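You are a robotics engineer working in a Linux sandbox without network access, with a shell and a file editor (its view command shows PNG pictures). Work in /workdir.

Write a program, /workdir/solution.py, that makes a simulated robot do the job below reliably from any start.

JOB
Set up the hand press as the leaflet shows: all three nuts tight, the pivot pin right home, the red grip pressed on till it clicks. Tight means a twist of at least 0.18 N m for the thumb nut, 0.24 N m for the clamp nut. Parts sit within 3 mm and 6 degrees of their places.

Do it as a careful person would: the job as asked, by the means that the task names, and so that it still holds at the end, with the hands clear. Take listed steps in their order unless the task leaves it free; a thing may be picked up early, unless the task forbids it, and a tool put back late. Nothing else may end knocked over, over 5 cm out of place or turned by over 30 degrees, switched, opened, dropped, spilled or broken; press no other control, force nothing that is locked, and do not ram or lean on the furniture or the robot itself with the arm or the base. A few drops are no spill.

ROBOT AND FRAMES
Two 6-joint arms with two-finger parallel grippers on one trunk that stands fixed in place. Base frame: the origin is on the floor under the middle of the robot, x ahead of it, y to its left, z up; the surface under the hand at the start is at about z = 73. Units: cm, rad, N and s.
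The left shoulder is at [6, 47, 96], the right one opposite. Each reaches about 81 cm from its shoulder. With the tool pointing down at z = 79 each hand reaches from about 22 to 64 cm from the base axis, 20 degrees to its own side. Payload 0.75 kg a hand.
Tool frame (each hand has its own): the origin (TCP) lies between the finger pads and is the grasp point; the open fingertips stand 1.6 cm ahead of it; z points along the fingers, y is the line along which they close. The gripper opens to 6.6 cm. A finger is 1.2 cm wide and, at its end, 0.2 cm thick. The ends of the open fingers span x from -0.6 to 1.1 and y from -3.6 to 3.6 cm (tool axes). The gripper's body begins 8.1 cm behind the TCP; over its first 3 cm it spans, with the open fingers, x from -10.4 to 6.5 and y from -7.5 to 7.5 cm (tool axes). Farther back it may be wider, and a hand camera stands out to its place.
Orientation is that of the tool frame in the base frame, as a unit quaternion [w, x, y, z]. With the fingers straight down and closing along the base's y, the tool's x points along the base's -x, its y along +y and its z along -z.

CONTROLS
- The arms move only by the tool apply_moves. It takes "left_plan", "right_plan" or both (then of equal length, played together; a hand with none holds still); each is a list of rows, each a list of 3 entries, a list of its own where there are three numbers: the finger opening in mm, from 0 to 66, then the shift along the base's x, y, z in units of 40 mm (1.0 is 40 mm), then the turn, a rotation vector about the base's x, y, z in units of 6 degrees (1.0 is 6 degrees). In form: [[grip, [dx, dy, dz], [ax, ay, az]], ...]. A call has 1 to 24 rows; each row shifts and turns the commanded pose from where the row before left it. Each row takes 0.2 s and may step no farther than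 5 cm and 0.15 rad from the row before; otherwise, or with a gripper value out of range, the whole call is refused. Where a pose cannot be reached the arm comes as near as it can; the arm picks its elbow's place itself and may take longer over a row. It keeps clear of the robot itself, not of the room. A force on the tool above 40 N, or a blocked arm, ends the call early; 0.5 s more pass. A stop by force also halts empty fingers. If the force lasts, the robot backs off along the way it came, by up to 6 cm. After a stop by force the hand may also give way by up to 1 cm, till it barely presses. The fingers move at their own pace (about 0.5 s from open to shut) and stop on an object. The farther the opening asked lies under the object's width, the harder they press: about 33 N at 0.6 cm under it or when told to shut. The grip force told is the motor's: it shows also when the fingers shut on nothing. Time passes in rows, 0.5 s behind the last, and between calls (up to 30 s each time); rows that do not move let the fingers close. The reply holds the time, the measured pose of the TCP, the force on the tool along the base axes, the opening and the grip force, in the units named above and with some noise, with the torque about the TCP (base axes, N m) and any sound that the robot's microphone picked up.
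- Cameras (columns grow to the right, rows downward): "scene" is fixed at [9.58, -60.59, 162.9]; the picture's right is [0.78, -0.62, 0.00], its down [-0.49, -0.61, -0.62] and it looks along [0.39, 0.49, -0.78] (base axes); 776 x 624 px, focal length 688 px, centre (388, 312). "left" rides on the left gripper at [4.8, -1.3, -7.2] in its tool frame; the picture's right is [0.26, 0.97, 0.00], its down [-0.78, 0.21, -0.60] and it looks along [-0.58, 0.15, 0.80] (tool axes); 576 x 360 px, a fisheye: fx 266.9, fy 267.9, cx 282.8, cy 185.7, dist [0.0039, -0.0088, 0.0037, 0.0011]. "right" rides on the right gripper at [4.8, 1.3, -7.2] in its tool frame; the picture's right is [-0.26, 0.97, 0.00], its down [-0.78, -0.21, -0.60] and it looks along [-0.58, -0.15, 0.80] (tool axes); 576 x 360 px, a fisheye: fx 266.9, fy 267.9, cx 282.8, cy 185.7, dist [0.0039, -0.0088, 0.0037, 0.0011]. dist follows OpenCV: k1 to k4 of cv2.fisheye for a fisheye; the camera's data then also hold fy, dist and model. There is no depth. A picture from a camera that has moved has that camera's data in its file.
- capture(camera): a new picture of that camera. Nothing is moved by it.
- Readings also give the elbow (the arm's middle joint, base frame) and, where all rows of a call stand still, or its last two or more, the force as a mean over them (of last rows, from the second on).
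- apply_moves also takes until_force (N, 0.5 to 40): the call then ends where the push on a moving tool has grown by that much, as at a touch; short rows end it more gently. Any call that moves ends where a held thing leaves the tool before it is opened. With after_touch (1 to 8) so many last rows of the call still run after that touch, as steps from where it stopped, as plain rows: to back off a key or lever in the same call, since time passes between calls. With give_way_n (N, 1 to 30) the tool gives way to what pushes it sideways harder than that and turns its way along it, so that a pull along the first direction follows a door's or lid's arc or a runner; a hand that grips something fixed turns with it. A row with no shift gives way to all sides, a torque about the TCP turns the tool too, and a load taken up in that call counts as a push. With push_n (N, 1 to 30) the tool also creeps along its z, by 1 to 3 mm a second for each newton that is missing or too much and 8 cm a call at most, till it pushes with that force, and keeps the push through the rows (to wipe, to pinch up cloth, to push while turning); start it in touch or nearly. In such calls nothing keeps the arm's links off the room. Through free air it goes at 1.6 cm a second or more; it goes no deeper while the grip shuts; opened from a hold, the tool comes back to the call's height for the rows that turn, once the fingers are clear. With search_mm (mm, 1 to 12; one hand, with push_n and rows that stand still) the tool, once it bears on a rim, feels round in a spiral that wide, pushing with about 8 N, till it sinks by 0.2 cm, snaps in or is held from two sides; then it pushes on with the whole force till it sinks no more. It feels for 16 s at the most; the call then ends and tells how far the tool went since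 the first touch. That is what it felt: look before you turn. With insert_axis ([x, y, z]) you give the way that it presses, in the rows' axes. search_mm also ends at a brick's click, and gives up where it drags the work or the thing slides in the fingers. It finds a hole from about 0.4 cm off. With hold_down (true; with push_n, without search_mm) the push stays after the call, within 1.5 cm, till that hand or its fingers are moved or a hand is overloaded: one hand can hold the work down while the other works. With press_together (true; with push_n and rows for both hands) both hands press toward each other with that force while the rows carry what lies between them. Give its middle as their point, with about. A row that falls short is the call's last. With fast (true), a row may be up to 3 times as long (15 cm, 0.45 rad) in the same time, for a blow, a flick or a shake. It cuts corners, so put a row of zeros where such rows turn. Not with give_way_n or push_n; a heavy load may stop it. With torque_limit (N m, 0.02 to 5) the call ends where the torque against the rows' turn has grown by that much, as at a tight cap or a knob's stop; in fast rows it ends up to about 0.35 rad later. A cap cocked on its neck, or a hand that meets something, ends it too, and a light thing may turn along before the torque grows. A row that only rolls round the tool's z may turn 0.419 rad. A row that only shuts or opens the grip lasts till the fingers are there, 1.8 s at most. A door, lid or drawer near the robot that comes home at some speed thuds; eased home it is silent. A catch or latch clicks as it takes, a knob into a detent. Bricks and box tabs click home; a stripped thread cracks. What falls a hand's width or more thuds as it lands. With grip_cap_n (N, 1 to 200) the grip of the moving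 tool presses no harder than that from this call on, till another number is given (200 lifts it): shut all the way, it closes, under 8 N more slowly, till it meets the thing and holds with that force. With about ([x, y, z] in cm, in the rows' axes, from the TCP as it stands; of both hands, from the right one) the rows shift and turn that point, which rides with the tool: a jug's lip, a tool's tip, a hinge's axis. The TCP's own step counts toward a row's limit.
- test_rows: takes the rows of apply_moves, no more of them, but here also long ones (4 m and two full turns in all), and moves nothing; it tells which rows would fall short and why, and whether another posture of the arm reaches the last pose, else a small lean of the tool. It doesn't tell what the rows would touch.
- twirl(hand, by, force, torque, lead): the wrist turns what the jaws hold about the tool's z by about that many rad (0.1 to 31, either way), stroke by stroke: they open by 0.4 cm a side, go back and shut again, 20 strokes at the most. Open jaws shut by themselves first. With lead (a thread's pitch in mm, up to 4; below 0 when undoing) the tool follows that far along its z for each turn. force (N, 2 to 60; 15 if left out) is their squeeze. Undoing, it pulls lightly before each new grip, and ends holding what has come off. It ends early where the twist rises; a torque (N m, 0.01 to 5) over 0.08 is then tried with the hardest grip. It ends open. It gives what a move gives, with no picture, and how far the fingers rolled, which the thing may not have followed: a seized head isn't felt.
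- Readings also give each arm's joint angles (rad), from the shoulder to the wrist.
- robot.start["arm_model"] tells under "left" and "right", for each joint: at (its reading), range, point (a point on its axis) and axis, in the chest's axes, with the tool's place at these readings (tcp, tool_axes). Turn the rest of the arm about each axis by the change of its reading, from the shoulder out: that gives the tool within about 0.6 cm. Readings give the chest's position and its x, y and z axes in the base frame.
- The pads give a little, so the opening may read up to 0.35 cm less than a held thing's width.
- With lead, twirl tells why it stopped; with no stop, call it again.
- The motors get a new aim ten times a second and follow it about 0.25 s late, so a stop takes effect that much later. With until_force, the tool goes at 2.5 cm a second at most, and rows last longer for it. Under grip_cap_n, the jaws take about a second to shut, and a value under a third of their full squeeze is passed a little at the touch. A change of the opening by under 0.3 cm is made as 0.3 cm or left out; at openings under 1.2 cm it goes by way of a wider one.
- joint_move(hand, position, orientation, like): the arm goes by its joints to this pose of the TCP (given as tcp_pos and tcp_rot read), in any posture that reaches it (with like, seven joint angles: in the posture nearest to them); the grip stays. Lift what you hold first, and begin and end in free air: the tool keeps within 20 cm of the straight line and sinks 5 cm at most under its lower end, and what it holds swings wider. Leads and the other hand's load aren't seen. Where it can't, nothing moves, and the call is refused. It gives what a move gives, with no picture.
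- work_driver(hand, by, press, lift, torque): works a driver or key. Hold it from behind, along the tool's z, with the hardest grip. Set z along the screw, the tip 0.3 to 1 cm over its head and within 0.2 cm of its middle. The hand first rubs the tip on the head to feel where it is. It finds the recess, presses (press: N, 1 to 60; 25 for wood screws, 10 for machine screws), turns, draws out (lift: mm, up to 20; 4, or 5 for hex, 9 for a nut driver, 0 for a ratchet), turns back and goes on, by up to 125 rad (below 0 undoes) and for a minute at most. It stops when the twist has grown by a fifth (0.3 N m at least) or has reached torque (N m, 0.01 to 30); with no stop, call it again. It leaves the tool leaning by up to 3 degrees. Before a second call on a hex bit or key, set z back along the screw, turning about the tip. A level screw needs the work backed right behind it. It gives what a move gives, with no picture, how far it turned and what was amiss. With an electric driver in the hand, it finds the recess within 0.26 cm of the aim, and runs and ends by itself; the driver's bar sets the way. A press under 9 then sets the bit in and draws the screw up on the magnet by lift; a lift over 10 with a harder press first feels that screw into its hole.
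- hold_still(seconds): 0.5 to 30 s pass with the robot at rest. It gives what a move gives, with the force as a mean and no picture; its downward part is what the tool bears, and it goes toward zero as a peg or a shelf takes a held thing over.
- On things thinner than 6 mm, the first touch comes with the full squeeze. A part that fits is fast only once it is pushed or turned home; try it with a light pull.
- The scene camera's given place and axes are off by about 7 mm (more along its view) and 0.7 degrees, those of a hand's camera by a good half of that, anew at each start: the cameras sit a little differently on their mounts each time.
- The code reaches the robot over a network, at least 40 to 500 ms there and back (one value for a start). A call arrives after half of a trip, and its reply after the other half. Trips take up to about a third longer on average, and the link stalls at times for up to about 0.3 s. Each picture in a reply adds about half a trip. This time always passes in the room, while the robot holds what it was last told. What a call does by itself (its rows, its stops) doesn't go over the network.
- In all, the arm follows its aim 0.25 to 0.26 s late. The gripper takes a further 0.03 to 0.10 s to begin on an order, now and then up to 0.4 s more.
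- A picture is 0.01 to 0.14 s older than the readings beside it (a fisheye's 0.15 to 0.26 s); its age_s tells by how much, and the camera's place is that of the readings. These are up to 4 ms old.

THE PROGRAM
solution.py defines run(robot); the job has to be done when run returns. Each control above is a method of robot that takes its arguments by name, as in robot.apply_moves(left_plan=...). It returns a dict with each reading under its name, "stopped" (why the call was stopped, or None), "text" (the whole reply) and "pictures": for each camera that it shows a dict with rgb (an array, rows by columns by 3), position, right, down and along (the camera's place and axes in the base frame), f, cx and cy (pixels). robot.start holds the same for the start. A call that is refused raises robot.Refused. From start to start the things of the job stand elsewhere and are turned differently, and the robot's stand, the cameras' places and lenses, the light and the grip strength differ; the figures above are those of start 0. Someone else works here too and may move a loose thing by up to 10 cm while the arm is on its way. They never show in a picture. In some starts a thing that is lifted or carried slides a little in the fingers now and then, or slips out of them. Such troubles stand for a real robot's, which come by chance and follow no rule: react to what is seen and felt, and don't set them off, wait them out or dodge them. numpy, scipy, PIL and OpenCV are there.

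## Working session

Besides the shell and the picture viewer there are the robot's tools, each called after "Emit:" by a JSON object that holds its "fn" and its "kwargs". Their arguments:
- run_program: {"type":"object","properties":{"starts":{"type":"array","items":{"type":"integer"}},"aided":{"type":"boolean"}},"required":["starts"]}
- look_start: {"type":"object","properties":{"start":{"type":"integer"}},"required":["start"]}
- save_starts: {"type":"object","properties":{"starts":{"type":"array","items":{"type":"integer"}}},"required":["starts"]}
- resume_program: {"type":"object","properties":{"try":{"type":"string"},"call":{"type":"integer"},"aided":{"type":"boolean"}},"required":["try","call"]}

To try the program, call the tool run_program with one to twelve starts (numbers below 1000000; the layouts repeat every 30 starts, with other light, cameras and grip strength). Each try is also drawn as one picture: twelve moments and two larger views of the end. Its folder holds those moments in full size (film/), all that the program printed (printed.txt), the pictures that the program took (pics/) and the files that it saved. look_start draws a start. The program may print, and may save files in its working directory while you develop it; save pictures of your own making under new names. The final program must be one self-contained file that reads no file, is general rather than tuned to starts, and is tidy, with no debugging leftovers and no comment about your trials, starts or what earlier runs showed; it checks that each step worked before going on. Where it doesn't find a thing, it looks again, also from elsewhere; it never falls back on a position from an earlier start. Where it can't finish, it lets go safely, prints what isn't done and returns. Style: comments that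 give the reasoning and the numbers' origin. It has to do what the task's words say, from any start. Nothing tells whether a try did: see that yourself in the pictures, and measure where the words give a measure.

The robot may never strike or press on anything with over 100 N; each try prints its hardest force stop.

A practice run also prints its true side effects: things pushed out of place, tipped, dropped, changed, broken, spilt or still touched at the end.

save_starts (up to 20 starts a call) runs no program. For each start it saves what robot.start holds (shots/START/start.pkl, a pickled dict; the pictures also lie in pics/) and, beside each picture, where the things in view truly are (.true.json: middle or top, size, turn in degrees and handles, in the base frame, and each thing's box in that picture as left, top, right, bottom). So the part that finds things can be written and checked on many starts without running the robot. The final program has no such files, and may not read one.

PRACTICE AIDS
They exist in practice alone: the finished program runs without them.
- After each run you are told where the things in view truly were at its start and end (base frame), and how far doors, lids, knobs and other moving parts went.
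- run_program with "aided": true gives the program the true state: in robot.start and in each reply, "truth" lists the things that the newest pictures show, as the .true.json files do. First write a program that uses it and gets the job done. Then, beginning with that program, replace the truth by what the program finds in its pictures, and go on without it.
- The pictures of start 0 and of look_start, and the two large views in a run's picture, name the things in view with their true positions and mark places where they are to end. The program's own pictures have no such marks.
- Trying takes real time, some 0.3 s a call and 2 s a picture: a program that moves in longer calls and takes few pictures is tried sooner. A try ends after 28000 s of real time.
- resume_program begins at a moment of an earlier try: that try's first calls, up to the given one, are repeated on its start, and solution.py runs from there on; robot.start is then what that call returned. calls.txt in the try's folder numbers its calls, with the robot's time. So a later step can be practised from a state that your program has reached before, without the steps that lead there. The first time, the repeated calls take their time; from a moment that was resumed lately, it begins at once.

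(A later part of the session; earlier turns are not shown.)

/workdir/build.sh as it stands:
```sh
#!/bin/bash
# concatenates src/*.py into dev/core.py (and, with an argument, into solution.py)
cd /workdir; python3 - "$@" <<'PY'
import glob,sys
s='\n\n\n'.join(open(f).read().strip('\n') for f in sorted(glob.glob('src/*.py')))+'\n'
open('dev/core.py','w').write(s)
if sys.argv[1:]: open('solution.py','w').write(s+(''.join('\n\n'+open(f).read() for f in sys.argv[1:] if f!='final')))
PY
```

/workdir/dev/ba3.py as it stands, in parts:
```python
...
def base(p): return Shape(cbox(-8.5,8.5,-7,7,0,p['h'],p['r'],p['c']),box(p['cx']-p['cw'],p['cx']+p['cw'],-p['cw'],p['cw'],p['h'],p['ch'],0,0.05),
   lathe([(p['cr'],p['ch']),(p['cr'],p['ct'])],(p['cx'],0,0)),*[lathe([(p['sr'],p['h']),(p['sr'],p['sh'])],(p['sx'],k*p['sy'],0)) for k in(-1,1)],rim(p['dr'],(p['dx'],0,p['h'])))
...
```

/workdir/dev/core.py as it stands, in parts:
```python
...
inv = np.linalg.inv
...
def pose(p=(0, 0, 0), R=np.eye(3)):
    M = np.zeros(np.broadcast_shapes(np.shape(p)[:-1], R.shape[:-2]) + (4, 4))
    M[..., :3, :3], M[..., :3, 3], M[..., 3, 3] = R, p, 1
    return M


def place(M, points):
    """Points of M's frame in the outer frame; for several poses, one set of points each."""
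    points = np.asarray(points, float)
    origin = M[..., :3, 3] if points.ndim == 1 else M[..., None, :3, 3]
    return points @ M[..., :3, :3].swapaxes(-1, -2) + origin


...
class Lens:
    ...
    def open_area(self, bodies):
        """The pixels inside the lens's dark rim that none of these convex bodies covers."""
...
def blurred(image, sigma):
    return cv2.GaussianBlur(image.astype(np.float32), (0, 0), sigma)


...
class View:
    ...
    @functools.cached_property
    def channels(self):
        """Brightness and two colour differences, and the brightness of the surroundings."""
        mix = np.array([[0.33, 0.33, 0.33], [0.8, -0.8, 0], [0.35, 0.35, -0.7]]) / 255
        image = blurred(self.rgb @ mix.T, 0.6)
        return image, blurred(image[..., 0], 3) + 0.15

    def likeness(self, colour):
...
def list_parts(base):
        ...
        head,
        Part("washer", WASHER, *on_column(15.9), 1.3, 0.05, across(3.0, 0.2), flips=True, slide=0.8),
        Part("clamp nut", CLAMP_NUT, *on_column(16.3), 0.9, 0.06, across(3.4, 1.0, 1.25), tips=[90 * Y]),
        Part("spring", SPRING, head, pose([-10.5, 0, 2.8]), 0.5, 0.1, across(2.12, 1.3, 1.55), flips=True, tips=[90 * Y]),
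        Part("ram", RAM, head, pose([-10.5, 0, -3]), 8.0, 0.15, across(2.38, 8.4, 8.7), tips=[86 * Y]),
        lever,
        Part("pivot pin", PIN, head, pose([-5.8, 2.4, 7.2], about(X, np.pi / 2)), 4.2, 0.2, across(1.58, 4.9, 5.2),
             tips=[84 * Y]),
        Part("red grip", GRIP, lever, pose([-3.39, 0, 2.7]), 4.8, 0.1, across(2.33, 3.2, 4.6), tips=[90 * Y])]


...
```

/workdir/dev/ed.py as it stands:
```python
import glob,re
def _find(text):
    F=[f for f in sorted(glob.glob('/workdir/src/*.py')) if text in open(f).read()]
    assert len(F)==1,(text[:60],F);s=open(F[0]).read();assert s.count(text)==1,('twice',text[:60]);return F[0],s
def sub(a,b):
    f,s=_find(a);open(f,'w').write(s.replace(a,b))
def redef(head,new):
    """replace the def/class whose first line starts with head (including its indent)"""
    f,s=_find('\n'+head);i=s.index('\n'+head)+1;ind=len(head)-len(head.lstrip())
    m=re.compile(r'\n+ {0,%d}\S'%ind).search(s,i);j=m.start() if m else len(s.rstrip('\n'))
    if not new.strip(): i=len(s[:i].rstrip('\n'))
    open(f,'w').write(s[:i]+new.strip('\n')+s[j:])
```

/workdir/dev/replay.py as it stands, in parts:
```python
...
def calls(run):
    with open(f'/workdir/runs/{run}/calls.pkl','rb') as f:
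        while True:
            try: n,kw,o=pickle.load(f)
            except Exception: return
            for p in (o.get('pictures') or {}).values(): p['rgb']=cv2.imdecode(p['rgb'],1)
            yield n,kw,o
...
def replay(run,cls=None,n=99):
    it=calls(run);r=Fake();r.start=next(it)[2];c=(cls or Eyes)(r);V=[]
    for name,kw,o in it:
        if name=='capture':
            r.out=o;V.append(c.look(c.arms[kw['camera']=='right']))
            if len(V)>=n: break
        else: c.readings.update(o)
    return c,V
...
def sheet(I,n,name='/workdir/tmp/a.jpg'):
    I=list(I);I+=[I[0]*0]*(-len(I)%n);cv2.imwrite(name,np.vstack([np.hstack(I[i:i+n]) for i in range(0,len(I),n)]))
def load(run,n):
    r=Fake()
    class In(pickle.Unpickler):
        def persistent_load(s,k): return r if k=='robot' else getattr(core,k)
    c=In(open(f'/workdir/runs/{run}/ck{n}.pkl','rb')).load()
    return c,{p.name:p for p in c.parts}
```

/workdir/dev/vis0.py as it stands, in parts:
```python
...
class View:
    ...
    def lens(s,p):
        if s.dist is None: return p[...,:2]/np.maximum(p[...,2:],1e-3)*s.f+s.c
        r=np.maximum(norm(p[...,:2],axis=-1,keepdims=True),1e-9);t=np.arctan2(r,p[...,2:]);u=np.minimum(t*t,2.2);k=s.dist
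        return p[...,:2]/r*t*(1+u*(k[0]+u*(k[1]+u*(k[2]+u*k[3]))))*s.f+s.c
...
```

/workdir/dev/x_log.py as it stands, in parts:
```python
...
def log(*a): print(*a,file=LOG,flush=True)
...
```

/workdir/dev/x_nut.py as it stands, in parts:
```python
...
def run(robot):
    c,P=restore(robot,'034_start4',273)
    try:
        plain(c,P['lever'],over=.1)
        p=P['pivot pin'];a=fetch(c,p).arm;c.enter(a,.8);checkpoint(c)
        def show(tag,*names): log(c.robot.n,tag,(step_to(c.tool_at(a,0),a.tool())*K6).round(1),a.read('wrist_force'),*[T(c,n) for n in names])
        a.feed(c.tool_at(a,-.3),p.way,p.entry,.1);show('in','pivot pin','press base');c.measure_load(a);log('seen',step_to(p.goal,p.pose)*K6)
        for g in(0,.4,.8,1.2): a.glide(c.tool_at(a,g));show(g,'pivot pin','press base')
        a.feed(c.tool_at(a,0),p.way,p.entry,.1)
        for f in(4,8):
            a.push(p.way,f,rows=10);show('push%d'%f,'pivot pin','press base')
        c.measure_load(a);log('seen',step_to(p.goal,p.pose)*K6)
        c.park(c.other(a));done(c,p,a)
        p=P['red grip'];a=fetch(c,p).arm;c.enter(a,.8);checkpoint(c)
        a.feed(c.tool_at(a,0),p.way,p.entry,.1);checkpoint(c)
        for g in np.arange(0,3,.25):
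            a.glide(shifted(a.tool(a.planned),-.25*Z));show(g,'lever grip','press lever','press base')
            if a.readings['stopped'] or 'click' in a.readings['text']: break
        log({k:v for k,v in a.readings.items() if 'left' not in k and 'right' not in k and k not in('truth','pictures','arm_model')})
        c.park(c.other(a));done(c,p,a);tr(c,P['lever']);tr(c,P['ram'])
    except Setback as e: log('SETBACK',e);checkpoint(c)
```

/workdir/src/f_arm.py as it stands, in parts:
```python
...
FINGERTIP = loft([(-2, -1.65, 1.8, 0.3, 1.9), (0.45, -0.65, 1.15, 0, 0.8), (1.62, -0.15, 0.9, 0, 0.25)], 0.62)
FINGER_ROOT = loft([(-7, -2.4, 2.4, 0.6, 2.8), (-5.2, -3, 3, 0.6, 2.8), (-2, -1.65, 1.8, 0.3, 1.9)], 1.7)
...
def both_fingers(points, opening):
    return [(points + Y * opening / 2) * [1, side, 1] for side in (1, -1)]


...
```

Emit:
{"fn": "resume_program", "kwargs": {"try": "034_start4", "call": 273, "aided": true}}

```text
start 4: the program ran to its end; ended at 465 s after 41 calls; force stops 0; side effects: none; picture: runs/037_start4/film.png
truly, at the start (base frame, cm): lower die middle [29.1, -30.6, 75.1], turned -149.0 degrees; guide fence middle [31.5, -2.2, 74.5], turned 153.0 degrees; square spacer middle [54.1, 33.1, 76.6], turned 132.0 degrees; press head middle [54.4, 15.8, 78.2], turned -104.0 degrees; thick washer middle [34.5, 18.5, 74.9], turned -90.0 degrees; return spring middle [59.2, -30.1, 75.0], turned 68.0 degrees; press ram middle [50.8, -18.0, 78.5], turned 167.0 degrees; press lever middle [53.3, -21.8, 77.6], turned -85.0 degrees; pivot pin middle [34.5, -26.1, 75.5], turned -44.0 degrees; thumb nut middle [38.5, 13.5, 74.5], turned -73.0 degrees; thumb nut middle [40.4, -9.3, 74.5], turned 56.0 degrees; clamp nut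 middle [36.0, 36.5, 74.9], turned -154.0 degrees; lever grip middle [45.1, -22.3, 77.1], turned 67.0 degrees; press work board middle [45.5, 2.5, 75.4], turned -90.0 degrees; press base middle [50.5, 2.5, 82.5], turned -90.0 degrees
truly, at the end (base frame, cm): lower die middle [45.6, 2.5, 76.0], turned -80.0 degrees; guide fence middle [31.5, -2.2, 74.5], turned 153.0 degrees; square spacer middle [56.1, 2.4, 78.6], turned 180.0 degrees; press head middle [50.7, 2.4, 85.7], turned -91.0 degrees; thick washer middle [34.5, 18.5, 74.9], turned -90.0 degrees; return spring middle [45.5, 2.6, 85.2], turned 90.0 degrees; press ram middle [45.6, 2.5, 82.9], turned -171.0 degrees; press lever middle [55.3, -25.4, 74.6], turned 95.0 degrees; pivot pin middle [34.5, -26.2, 75.5], turned -36.0 degrees; thumb nut middle [38.5, 13.5, 74.5], turned -73.0 degrees; thumb nut middle [40.4, -9.3, 74.5], turned 56.0 degrees; clamp nut middle [36.0, 36.5, 74.9], turned -154.0 degrees; lever grip middle [45.1, -22.3, 77.1], turned 67.0 degrees
```

```bash
cd /workdir && ./lg runs/037_start4/log.txt | cut -c1-900; ls runs/037_start4
```

```text
===== lever right False 1.36 tilt 0 cpu 1.07
286 feed 11 calls [-0.5 0.4 0.1 -1.1 -1.3 -1.4] J3 68 F [-7.1 -4.4 3.6]
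 TEXT 289 @5: the held thing left the tool
SETBACK the lever slipped out
SETBACK no hand can get at the lever
CHECKPOINT 314
calls.pkl
calls.txt
ck314.pkl
film
film.png
log.txt
pics
printed.txt
solution.py
```

```bash
cd /workdir && sed -i "s/restore(robot,'034_start4',273)/restore(robot,'030_start2',458)/; s/        plain(c,P\['lever'\],over=.1)/        for n in('spring','ram','lever'): plain(c,P[n],over=.1)/" dev/x_nut.py && ./build.sh dev/x_log.py dev/x_truth.py dev/x_all.py dev/x_nut.py
```

```text
(no output)
```

Emit:
{"fn": "resume_program", "kwargs": {"try": "030_start2", "call": 458, "aided": true}}

```text
start 2: the program ran to its end; ended at 1092 s after 259 calls; force stops 0; side effects: none; picture: runs/038_start2/film.png
truly, at the start (base frame, cm): lower die middle [42.0, -48.9, 74.2], turned 176.0 degrees; guide fence middle [31.4, -4.1, 74.5], turned 97.0 degrees; square spacer middle [49.3, 10.8, 76.6], turned -13.0 degrees; press head middle [50.4, 25.5, 78.2], turned -157.0 degrees; thick washer middle [29.5, 8.5, 74.9], turned -90.0 degrees; return spring middle [52.6, -17.5, 75.0], turned 82.0 degrees; press ram middle [56.7, -24.3, 78.5], turned -79.0 degrees; press lever middle [48.3, -31.8, 77.6], turned -85.0 degrees; pivot pin middle [29.5, -36.1, 75.5], turned -44.0 degrees; thumb nut middle [44.0, 4.1, 74.5], turned 33.0 degrees; thumb nut middle [42.7, -19.7, 74.5], turned -106.0 degrees; clamp nut middle [34.0, 16.8, 74.9], turned -31.0 degrees; lever grip middle [36.4, -27.0, 77.1], turned -139.0 degrees; press base middle [45.5, -7.5, 82.5], turned -90.0 degrees; press work board middle [40.5, -7.5, 75.4], turned -90.0 degrees
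truly, at the end (base frame, cm): lower die middle [42.0, -48.9, 74.2], turned 176.0 degrees; guide fence middle [31.5, -4.1, 74.5], turned 97.0 degrees; square spacer middle [51.5, -7.5, 78.6], turned 0.0 degrees; press head middle [46.1, -7.4, 85.6], turned -90.0 degrees; thick washer middle [51.4, -7.4, 90.0], turned -101.0 degrees; return spring middle [41.0, -7.3, 85.2], turned 140.0 degrees; press ram middle [41.0, -7.3, 82.9], turned -84.0 degrees; press lever middle [42.4, -7.2, 91.2], turned -92.0 degrees; pivot pin middle [45.6, -7.8, 88.5], turned 2.0 degrees; thumb nut middle [44.1, 4.1, 74.5], turned 33.0 degrees; thumb nut middle [42.8, -19.7, 74.5], turned -106.0 degrees; clamp nut middle [51.5, -7.4, 91.3], turned 89.0 degrees; lever grip middle [39.0, -7.1, 94.2], turned -118.0 degrees; press base middle [46.0, -7.4, 82.5], turned -90.0 degrees; press work board middle [40.6, -7.5, 75.4], turned -90.0 degrees
```

```bash
cd /workdir && ./lg runs/038_start2/log.txt | cut -c1-900; ls runs/038_start2
```

```text
===== spring right True 2.12 tilt 6 cpu 0.27
480 feed 19 calls [-0.3 0.5 0.1 0.5 -0.6 0.] J3 61 F [-8.4 -4.3 3.1]
488 measured [(0.80), (0.75)] 0.62 [-0.09 -0.04 0.12 -0.56 0.56 4.02] host [0.05 -0.23 -0.14]
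495 feed 7 calls [-0.4 0.5 -0.1 -1.1 -1.2 0.4] J3 72 F [-5.7 -6.3 1.7]
501 feed 4 calls [0. 0.3 -0.2 1.3 0.3 -1.9] J3 72 F [0.1 0. 3.9]
TRUE spring [0.02 -0.01 -0.1] [10.2 12.4] 141.0 1 base [0.2 -0.2 8.6] -91.0 0
CHECKPOINT 504
===== ram right True 2.38 tilt 6 cpu 0.51
517 feed 11 calls [0.1 0.3 0.2 -0.7 0.3 0.2] J3 65 F [0.1 -0.4 3.9]
526 measured [(0.87), (0.82)] 0.78 [0.37 0.14 -0.15 0.55 0.23 0.18] host [-0.03 -0.1 -0.24]
535 feed 9 calls [-0.2 0.8 -0.2 -0.3 0.1 -0.4] J3 64 F [5.3 4.8 2.7]
550 feed 13 calls [-0. 0. 0.1 0.3 -0.6 0.1] J3 74 F [0.6 2.6 3.1]
TRUE ram [0.13 -0.09 -0.07] [4.4 13.6] -81.0 1 base [0.2 -0.2 8.6] -91.0 0
CHECKPOINT 553
===== lever right True 1.36 tilt 0 cpu 0.05
567 feed 12 calls [-0. 0.3 -0.2 1.7 0.4 0.3] J3 95 F [-4.6 -1.2 3.5]
575 measured [(0.83), (0.79)] 0.66 [0.44 -0.64 -0.14 -0.26 0.28 0.17] host [-0.02 -0.35 -0.36]
582 feed 7 calls [0.2 0.5 -0. 0.2 -0.2 -0.4] J3 58 F [3.8 3.9 2.4]
589 feed 5 calls [0.4 0.4 0. 0.1 0.2 -0.3] J3 61 F [6.3 7.5 10.5]
TRUE lever [-0.02 -0.09 -0.15] [13.5 21.2] -91.0 1 base [0.2 -0.2 8.6] -91.0 0
CHECKPOINT 592
===== pivot pin right True 1.58 tilt 24 cpu 0.06
612 measured [(0.85), (0.85)] 0.84 [-2.4 -0.04 -1.41 -0.25 2.44 0.12] host [-0.08 -0.31 -0.98]
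621 feed 9 calls [-0.7 0.5 -0. 0.3 -0.1 0.3] J3 88 F [-9.7 -7.6 -1.4]
CHECKPOINT 621
630 feed 9 calls [-1. 0.5 -0.2 0.4 -0.3 -0.4] J3 81 F [-16.6 -16.5 1.4]
630 in [-1. 0.5 -0.2 0.4 2.9 0.6] [-16.6 -16.5 1.4] (([-0.1, -0.4, 14.7]), -17.0, 89) (([0.2, -0.2, 8.6]), -91.0, 0)
632 measured [(0.85), (0.90)] 0.68 [0.43 17.48 1.71 11.02 -1.02 6.13] host [-0.08 -0.31 -0.98]
seen [-18.55 1.56 -2.26 1.1 -5.33 -10.4]
633 0 [-0.7 0.4 0.3 -0.2 -2.9 2.3] [8.1 1.5 -1.6] (([-0.1, -0.4, 14.7]), 24.0, 92) (([0.2, -0.2, 8.6]), -91.0, 0)
634 0.4 [-0.3 0. 0.6 -0.4 -4.3 2.4] [11.6 7.8 -3.1] (([-0.1, -0.4, 14.7]), 22.0, 92) (([0.2, -0.2, 8.6]), -91.0, 0)
635 0.8 [-0.3 0. 0.4 -0.1 -8.2 2.5] [10.9 8.5 -4.2] (([-0.1, -0.9, 14.6]), 22.0, 92) (([0.2, -0.2, 8.6]), -91.0, 0)
636 1.2 [-0.2 -0.1 0.5 0. -13. 2.2] [11.4 7.7 -4.4] (([-0.1, -1.3, 14.6]), 22.0, 92) (([0.2, -0.2, 8.6]), -91.0, 0)
641 feed 5 calls [-0.6 0.4 0.3 1.1 -0.6 2.2] J3 92 F [-21.1 -21.7 6.8]
642 push4 [-0.4 0.4 0.4 1.5 -0.7 2.7] [-6.6 -7.9 6.9] (([0.1, -0.2, 14.7]), 20.0, 92) (([0.4, 0. , 8.6]), -90.0, 0)
643 push8 [-0.5 0.4 0.2 1.6 -0.4 2.8] [-11.7 -14.1 6.2] (([0.1, -0.1, 14.7]), 20.0, 92) (([0.4, 0. , 8.6]), -90.0, 0)
645 measured [(0.81), (0.82)] 0.60 [3.29 13.73 1.22 11.07 -1.58 4.65] host [-0.08 -0.31 -0.98]
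seen [-14.19 -1.13 -3.24 2.68 -6.74 -8.44]
TRUE pivot pin [0.23 0.38 -0.1] [13.8 15.4] 12.0 90 base [0.4 0.1 8.6] -90.0 0
CHECKPOINT 650
===== red grip right True 2.33 tilt 6 cpu 0.70
668 feed 14 calls [-0.2 0. -0. -1.1 -0.9 -0.1] J3 122 F [-0.2 -1.1 3.9]
676 measured [(0.86), (0.83)] 0.71 [0.39 -0.06 1.99 -0.21 0.07 0.17] host [0. 0. -0.]
685 feed 9 calls [0.2 -0.2 0.2 -0.4 0.7 7.2] J3 65 F [5.9 9.5 14.4]
687 measured [(0.87), (0.85)] 0.74 [0.03 -0.11 0.24 -0.15 0.01 0.11] host [0. 0. 0.]
697 feed 10 calls [1.2 -0.7 -0. 0.3 0.3 5.8] J3 66 F [3.3 3.9 21.1]
 TEXT 698 went: [-0.02, 0.43, -3.85] | @3: SANK
CHECKPOINT 698
700 feed 2 calls [0.3 -0.5 0. 0.6 0.4 7.4] J3 71 F [6. 9.9 9.5]
CHECKPOINT 700
701 0.0 [0.6 -0.6 0. 0.1 0.6 7.2] [4.6 7.2 11.5] (([-6.5, 0.1, 20.4]), -116.0, 1) (([-3.1, 0.1, 17.3]), -90.0, 1) (([0.4, 0.1, 8.6]), -90.0, 0)
702 0.25 [0.9 -0.8 0.1 -0.1 0.6 7.1] [4.8 7.7 13.3] (([-6.5, 0.1, 20.4]), -116.0, 1) (([-3.1, 0.1, 17.3]), -90.0, 1) (([0.4, 0.1, 8.6]), -90.0, 0)
703 0.5 [1. -0.9 0.1 -0.1 0.9 7.1] [1.3 6.1 14.5] (([-6.5, 0.2, 20.4]), -116.0, 1) (([-3.1, 0.2, 17.3]), -90.0, 1) (([0.4, 0.1, 8.6]), -90.0, 0)
704 0.75 [1.2 -1.2 0.1 -0.2 1.2 6.9] [3.3 6.6 15.6] (([-6.5, 0.2, 20.3]), -116.0, 1) (([-3.1, 0.2, 17.3]), -90.0, 1) (([0.4, 0.1, 8.6]), -90.0, 0)
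705 1.0 [1.4 -1.3 0.1 -0.1 1.4 6.9] [1.6 6.8 18.2] (([-6.5, 0.2, 20.3]), -116.0, 1) (([-3.1, 0.2, 17.3]), -90.0, 1) (([0.4, 0.1, 8.6]), -90.0, 0)
706 1.25 [1.7 -1.4 0.3 -0.3 2.2 7.] [1.4 5. 19.2] (([-6.5, 0.3, 20.3]), -116.0, 1) (([-3.1, 0.2, 17.3]), -91.0, 1) (([0.4, 0.1, 8.6]), -90.0, 0)
 TEXT 707 heard: snap
707 1.5 [1.8 -1.6 0.2 -0.2 2.2 5.7] [-1. 1.6 17.7] (([-6.6, 0.3, 20.3]), -116.0, 1) (([-3.1, 0.2, 17.3]), -91.0, 1) (([0.4, 0.1, 8.6]), -90.0, 0)
708 1.75 [1.9 -1.6 0.1 -0.1 2.7 5.5] [-0.6 3.6 22.] (([-6.6, 0.3, 20.3]), -116.0, 1) (([-3.1, 0.3, 17.3]), -91.0, 1) (([0.4, 0.1, 8.6]), -90.0, 0)
709 2.0 [2.2 -1.9 0.1 -0.1 3.1 5.6] [0.4 4.6 22.4] (([-6.6, 0.4, 20.2]), -117.0, 1) (([-3.1, 0.3, 17.3]), -91.0, 1) (([0.4, 0.1, 8.6]), -90.0, 0)
710 2.25 [2.3 -1.9 0.2 -0.3 3.5 5.3] [-0.3 4.3 25.2] (([-6.6, 0.4, 20.2]), -117.0, 1) (([-3.1, 0.3, 17.3]), -92.0, 2) (([0.4, 0.1, 8.6]), -90.0, 0)
711 2.5 [2.6 -2.2 0.3 -0.4 4.1 5.2] [-2.2 0.5 23.6] (([-6.6, 0.5, 20.2]), -117.0, 1) (([-3.1, 0.3, 17.3]), -92.0, 2) (([0.4, 0.1, 8.6]), -90.0, 0)
712 2.75 [2.8 -2.3 0.4 -0.2 4.7 4.5] [-1. 3.3 28.2] (([-6.6, 0.5, 20.2]), -118.0, 1) (([-3.1, 0.3, 17.3]), -92.0, 2) (([0.4, 0.1, 8.6]), -90.0, 0)
{'stopped': None, 'text': "time_s: 1079.7\nleft_tcp_pos: [46.74, 3.11, 102.29]\nleft_tcp_rot: [0.54, 0.73, -0.36, 0.20]\nleft_wrist_force: [-0.4, 0.0, -0.2]\nleft_ft_torque: [0.01, -0.02, 0.02]\nleft_gripper_width: 4.46\nleft_grasp_force: 0.1\nleft_joint angles: [0.53, 0.56, 0.0, 1.33, 1.35, 1.07, 2.12]\nleft_elbow: [24.11, 36.39, 118.21]\nright_tcp_pos: [38.9, -7.07, 94.45]\nright_tcp_rot: [0.06, -0.42, 0.9, 0.05]\nright_wrist_force: [-1.0, 3.3, 28.2]\nright_ft_torque: [-0.53, 0.12, 0.08]\nright_gripper_width: 2.28\nright_grasp_force: 32.3\nright_joint angles: [0.86, 0.47, 0.0, 1.29, 0.05, 1.21, -0.04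]\nright_elbow: [18.39, -32.6, 119.92]\nright joints allow a turn about the tool's z of: [2.96, -2.96]\nchest position: [-0.05, -0.02, 95.98]\nchest axes: [[1.0, 0.0, 0.00], [0.0, 1.0, 0.00], [-0.00, -0.00, 1.0]]", 'time_s': 1079.7, 'chest position': [-0.05, -0.02, 95.98], 'chest axes': [[1
TRUE red grip [0.06 0.39 0.73] [17. 23.5] -118.0 1 base [0.5 0.1 8.6] -90.0 0
CHECKPOINT 717
TRUE lever [0.05 0.32 -0.15] [13.5 21.2] -92.0 1 base [0.5 0.1 8.6] -90.0 0
TRUE ram [0.15 0.2 -0.07] [4.4 13.6] -84.0 1 base [0.5 0.1 8.6] -90.0 0
calls.pkl
calls.txt
ck504.pkl
ck553.pkl
ck592.pkl
ck621.pkl
ck650.pkl
ck698.pkl
ck700.pkl
ck717.pkl
film
film.png
log.txt
pics
printed.txt
s488_spring.jpg
s526_ram.jpg
s575_lever.jpg
s612_pivot_pin.jpg
s632_pivot_pin.jpg
s645_pivot_pin.jpg
s676_red_grip.jpg
s687_red_grip.jpg
solution.py
```

```bash
cd /workdir
./py - <<'E'
from ed import *
sub("pose([-3.39, 0, 2.7]), 4.8, 0.1","pose([-3.39, 0, 3.45]), 4.05, 0.1")
E
./build.sh; ls -la runs/012_start31/ | head -20; cat dev/x_survey.py; ./py - <<'E'
from replay import *
t=time.process_time()
c,V=replay('012_start31');print(len(V),time.process_time()-t,[round(v.support,2) for v in V])
sheet([v.rgb[...,::-1] for v in V[-8:]],3)
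E
```

```text
total 13748
drwxr-xr-x  4 agent agent    4096 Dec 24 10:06 .
drwxr-xr-x 61 agent agent    4096 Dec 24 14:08 ..
-rw-r--r--  1 agent agent 4099310 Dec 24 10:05 calls.pkl
-rw-r--r--  1 agent agent     686 Jan  1  1970 calls.txt
drwxr-xr-x  2 agent agent    4096 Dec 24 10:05 film
-rw-r--r--  1 agent agent 1135091 Jan  1  1970 film.png
-rw-r--r--  1 agent agent    1665 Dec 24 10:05 log.txt
drwxr-xr-x  2 agent agent    4096 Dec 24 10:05 pics
-rw-r--r--  1 agent agent       0 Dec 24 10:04 printed.txt
-rw-r--r--  1 agent agent   47150 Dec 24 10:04 solution.py
-rw-r--r--  1 agent agent 8765070 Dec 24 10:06 views.pkl
def run(robot):
    c=Eyes(Spy(robot));look=c.look
    def spy(arm):
        t=time.process_time();v=look(arm);log(arm.side,'support %.2f cpu %.1f'%(v.support,time.process_time()-t),v.pose[:3,3],arm.errors[:6]/DEG,arm.errors[9:12],arm.errors[15:],(arm.aim-arm.q)/DEG);return v
    c.look=spy
    c.find_press();c.survey();log('cpu',time.process_time())
10 7.1300579829999995 [np.float64(0.86), np.float64(0.83), np.float64(0.79), np.float64(0.85), np.float64(0.87), np.float64(0.88), np.float64(0.81), np.float64(0.54), np.float64(0.84), np.float64(0.78)]
```

View /workdir/tmp/a.jpg

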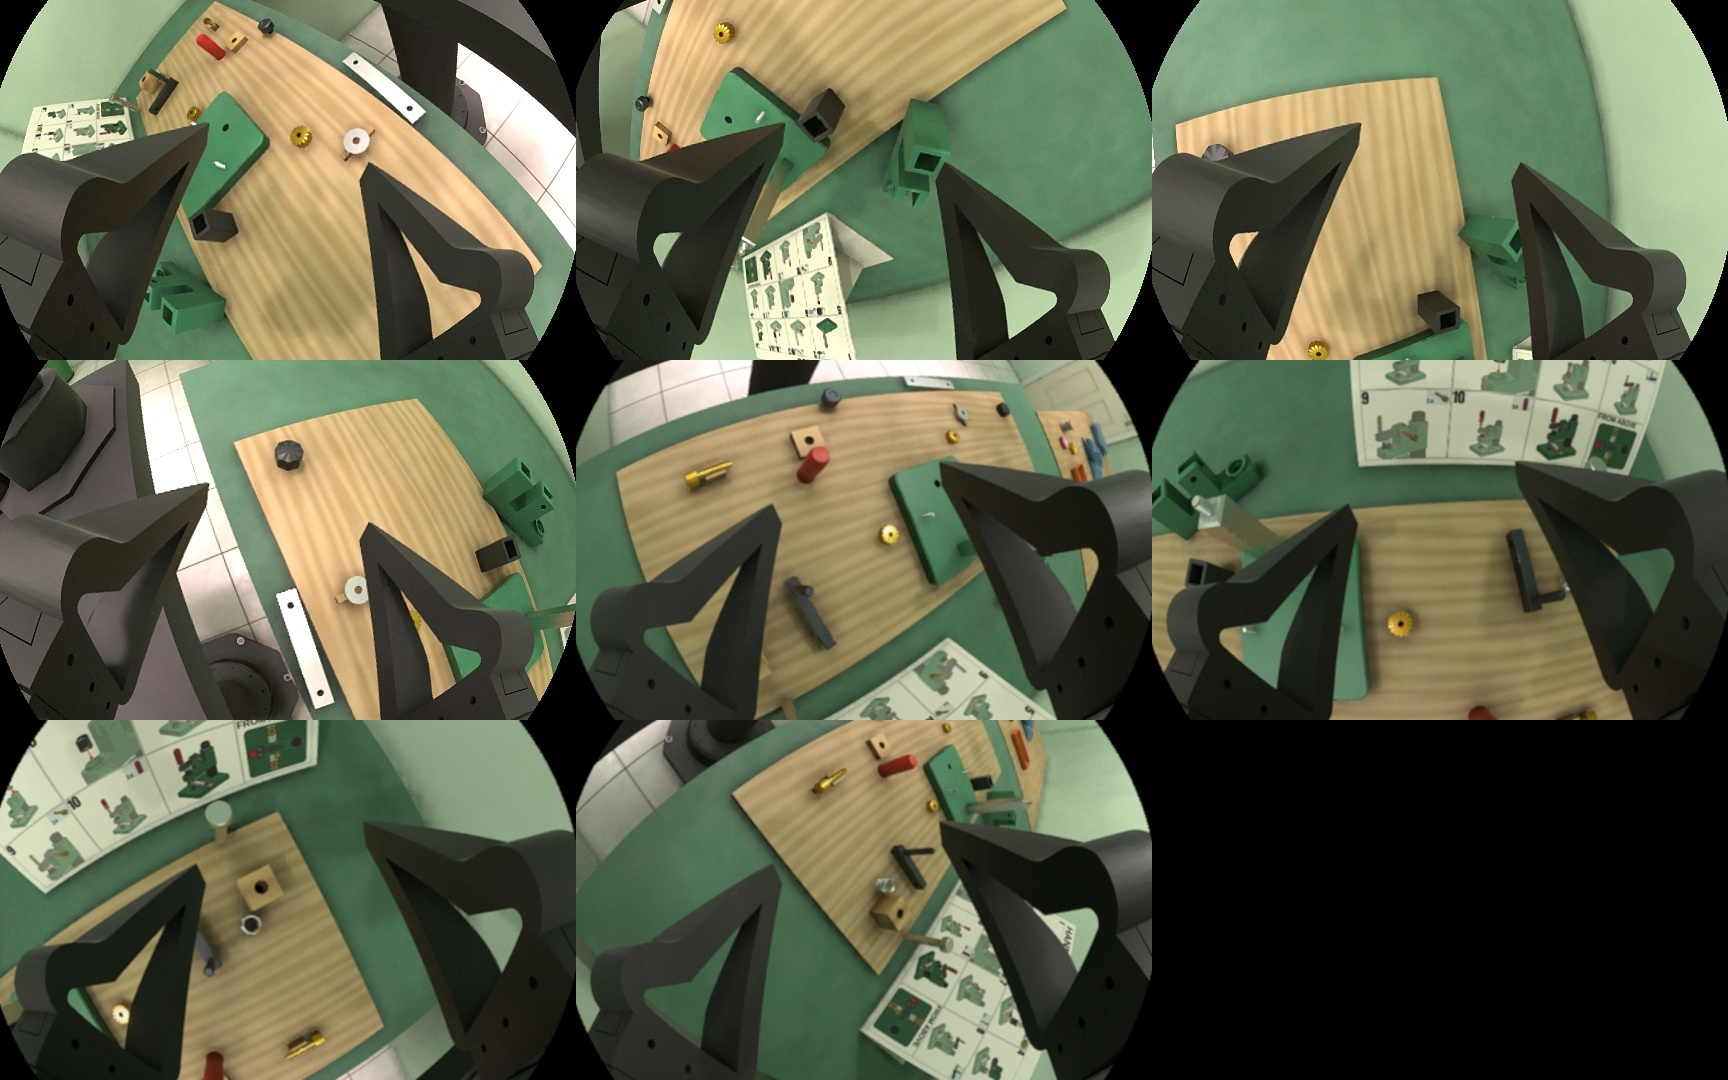

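```bash
cd /workdir && cat > dev/mkviews.py <<'E'
from replay import *
import io
SH={k:v for k,v in vars(core).items() if isinstance(v,Shape)}
for s in sys.argv[1:]:
    c,V=replay(f'012_start{s}')
    for v in V: v.maps={};v.__dict__.pop('channels',None)
    T={}
    for n,kw,o in calls(f'012_start{s}'):
        for t in o.get('truth') or []: T[t['name'],t['name']=='thumb nut' and round(t['centre'][1])]=t
    pickle.dump((V,c.base.pose,[(a.errors,a.covariance,a.sightings) for a in c.arms],list(T.values())),open(f'/workdir/tmp/v{s}.pkl','wb'))
    print(s,len(T),np.round([v.support for v in V],2))
E
./py mkviews.py 31 35 36 37 40 41 & ./py mkviews.py 43 48 51 52 55 58; wait; ./py - <<'E'
from replay import *
sheet([cv2.resize(cv2.imread(glob.glob(f'/workdir/shots/{s}/pics/*scene.png')[0]),(259,208),interpolation=cv2.INTER_AREA) for s in range(30)],6)
c,V=replay('012_start31',n=1);a=c.arms[0]
for w in(6.6,4,2,0):
    print(w,a.lens.open_area([place(inv(a.mount),p) for p in both_fingers(FINGERTIP,w)+both_fingers(FINGER_ROOT,w)]).mean())
E
```

```text
43 0 [0.84 0.84 0.79 0.81 0.86 0.84 0.87 0.78 0.84 0.81]
48 0 [0.83 0.78 0.83 0.84 0.83 0.85 0.8  0.72 0.78 0.82]
51 0 [0.86 0.8  0.83 0.88 0.92 0.88 0.82 0.81 0.82 0.8 ]
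52 0 [0.82 0.82 0.81 0.8  0.8  0.85 0.89 0.8  0.83 0.85]
55 0 [0.82 0.8  0.76 0.83 0.75 0.79 0.77 0.71 0.8  0.72]
58 0 [0.8  0.84 0.72 0.83 0.81 0.79 0.76 0.79 0.85 0.8 ]
31 0 [0.86 0.83 0.79 0.85 0.87 0.88 0.81 0.54 0.84 0.78]
35 0 [0.83 0.84 0.77 0.79 0.86 0.8  0.86 0.6  0.86 0.88]
36 0 [0.79 0.8  0.81 0.74 0.81 0.58 0.86 0.83 0.88 0.79]
37 0 [0.77 0.78 0.69 0.68 0.83 0.65 0.74 0.76 0.81 0.75]
40 0 [0.83 0.82 0.75 0.84 0.83 0.8  0.84 0.73 0.83 0.84]
41 0 [0.79 0.81 0.74 0.8  0.69 0.76 0.78 0.79 0.87 0.87]
6.6 0.5716724537037037
4 0.5136188271604938
2 0.48056037808641977
0 0.48973283179012345
```

View /workdir/tmp/a.jpg

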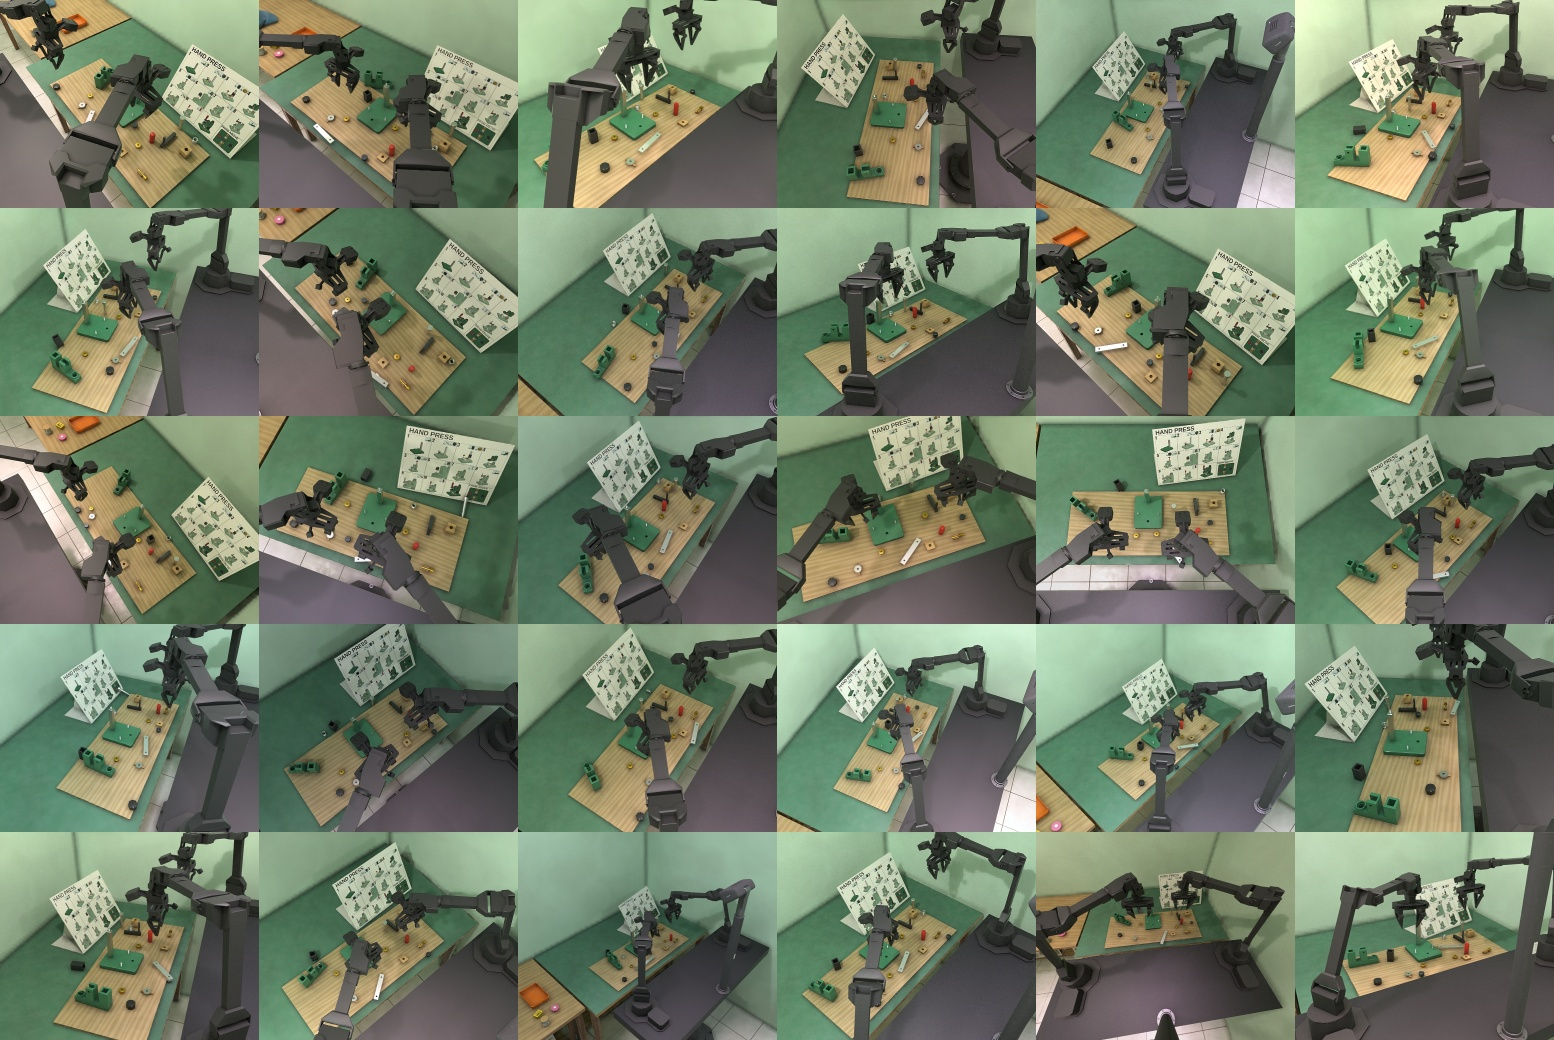

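```bash
cd /workdir; ./py - <<'E'
from replay import *
I=[]
for s,ks in((31,(3,8)),(41,(8,3)),(43,(8,3))):
    V=pickle.load(open(f'/workdir/tmp/v{s}.pkl','rb'))[0]
    for k in ks:
        v=V[k];r,g,b=np.log((blurred(v.rgb,.8)+8)/np.float32(v.wood+8)).transpose(2,0,1)
        f=lambda x,lo,hi:cv2.applyColorMap(((x-lo)/(hi-lo)*255).clip(0,255).astype(np.uint8),cv2.COLORMAP_TURBO)
        I+=[cv2.resize(x,None,fx=.75,fy=.75,interpolation=cv2.INTER_AREA) for x in(v.rgb[...,::-1],f(r-g,-1.3,.2),f(b-g,-.3,.6),f(v.likeness('steel'),0,1))]
sheet(I,4)
E
```

```text
(no output)
```

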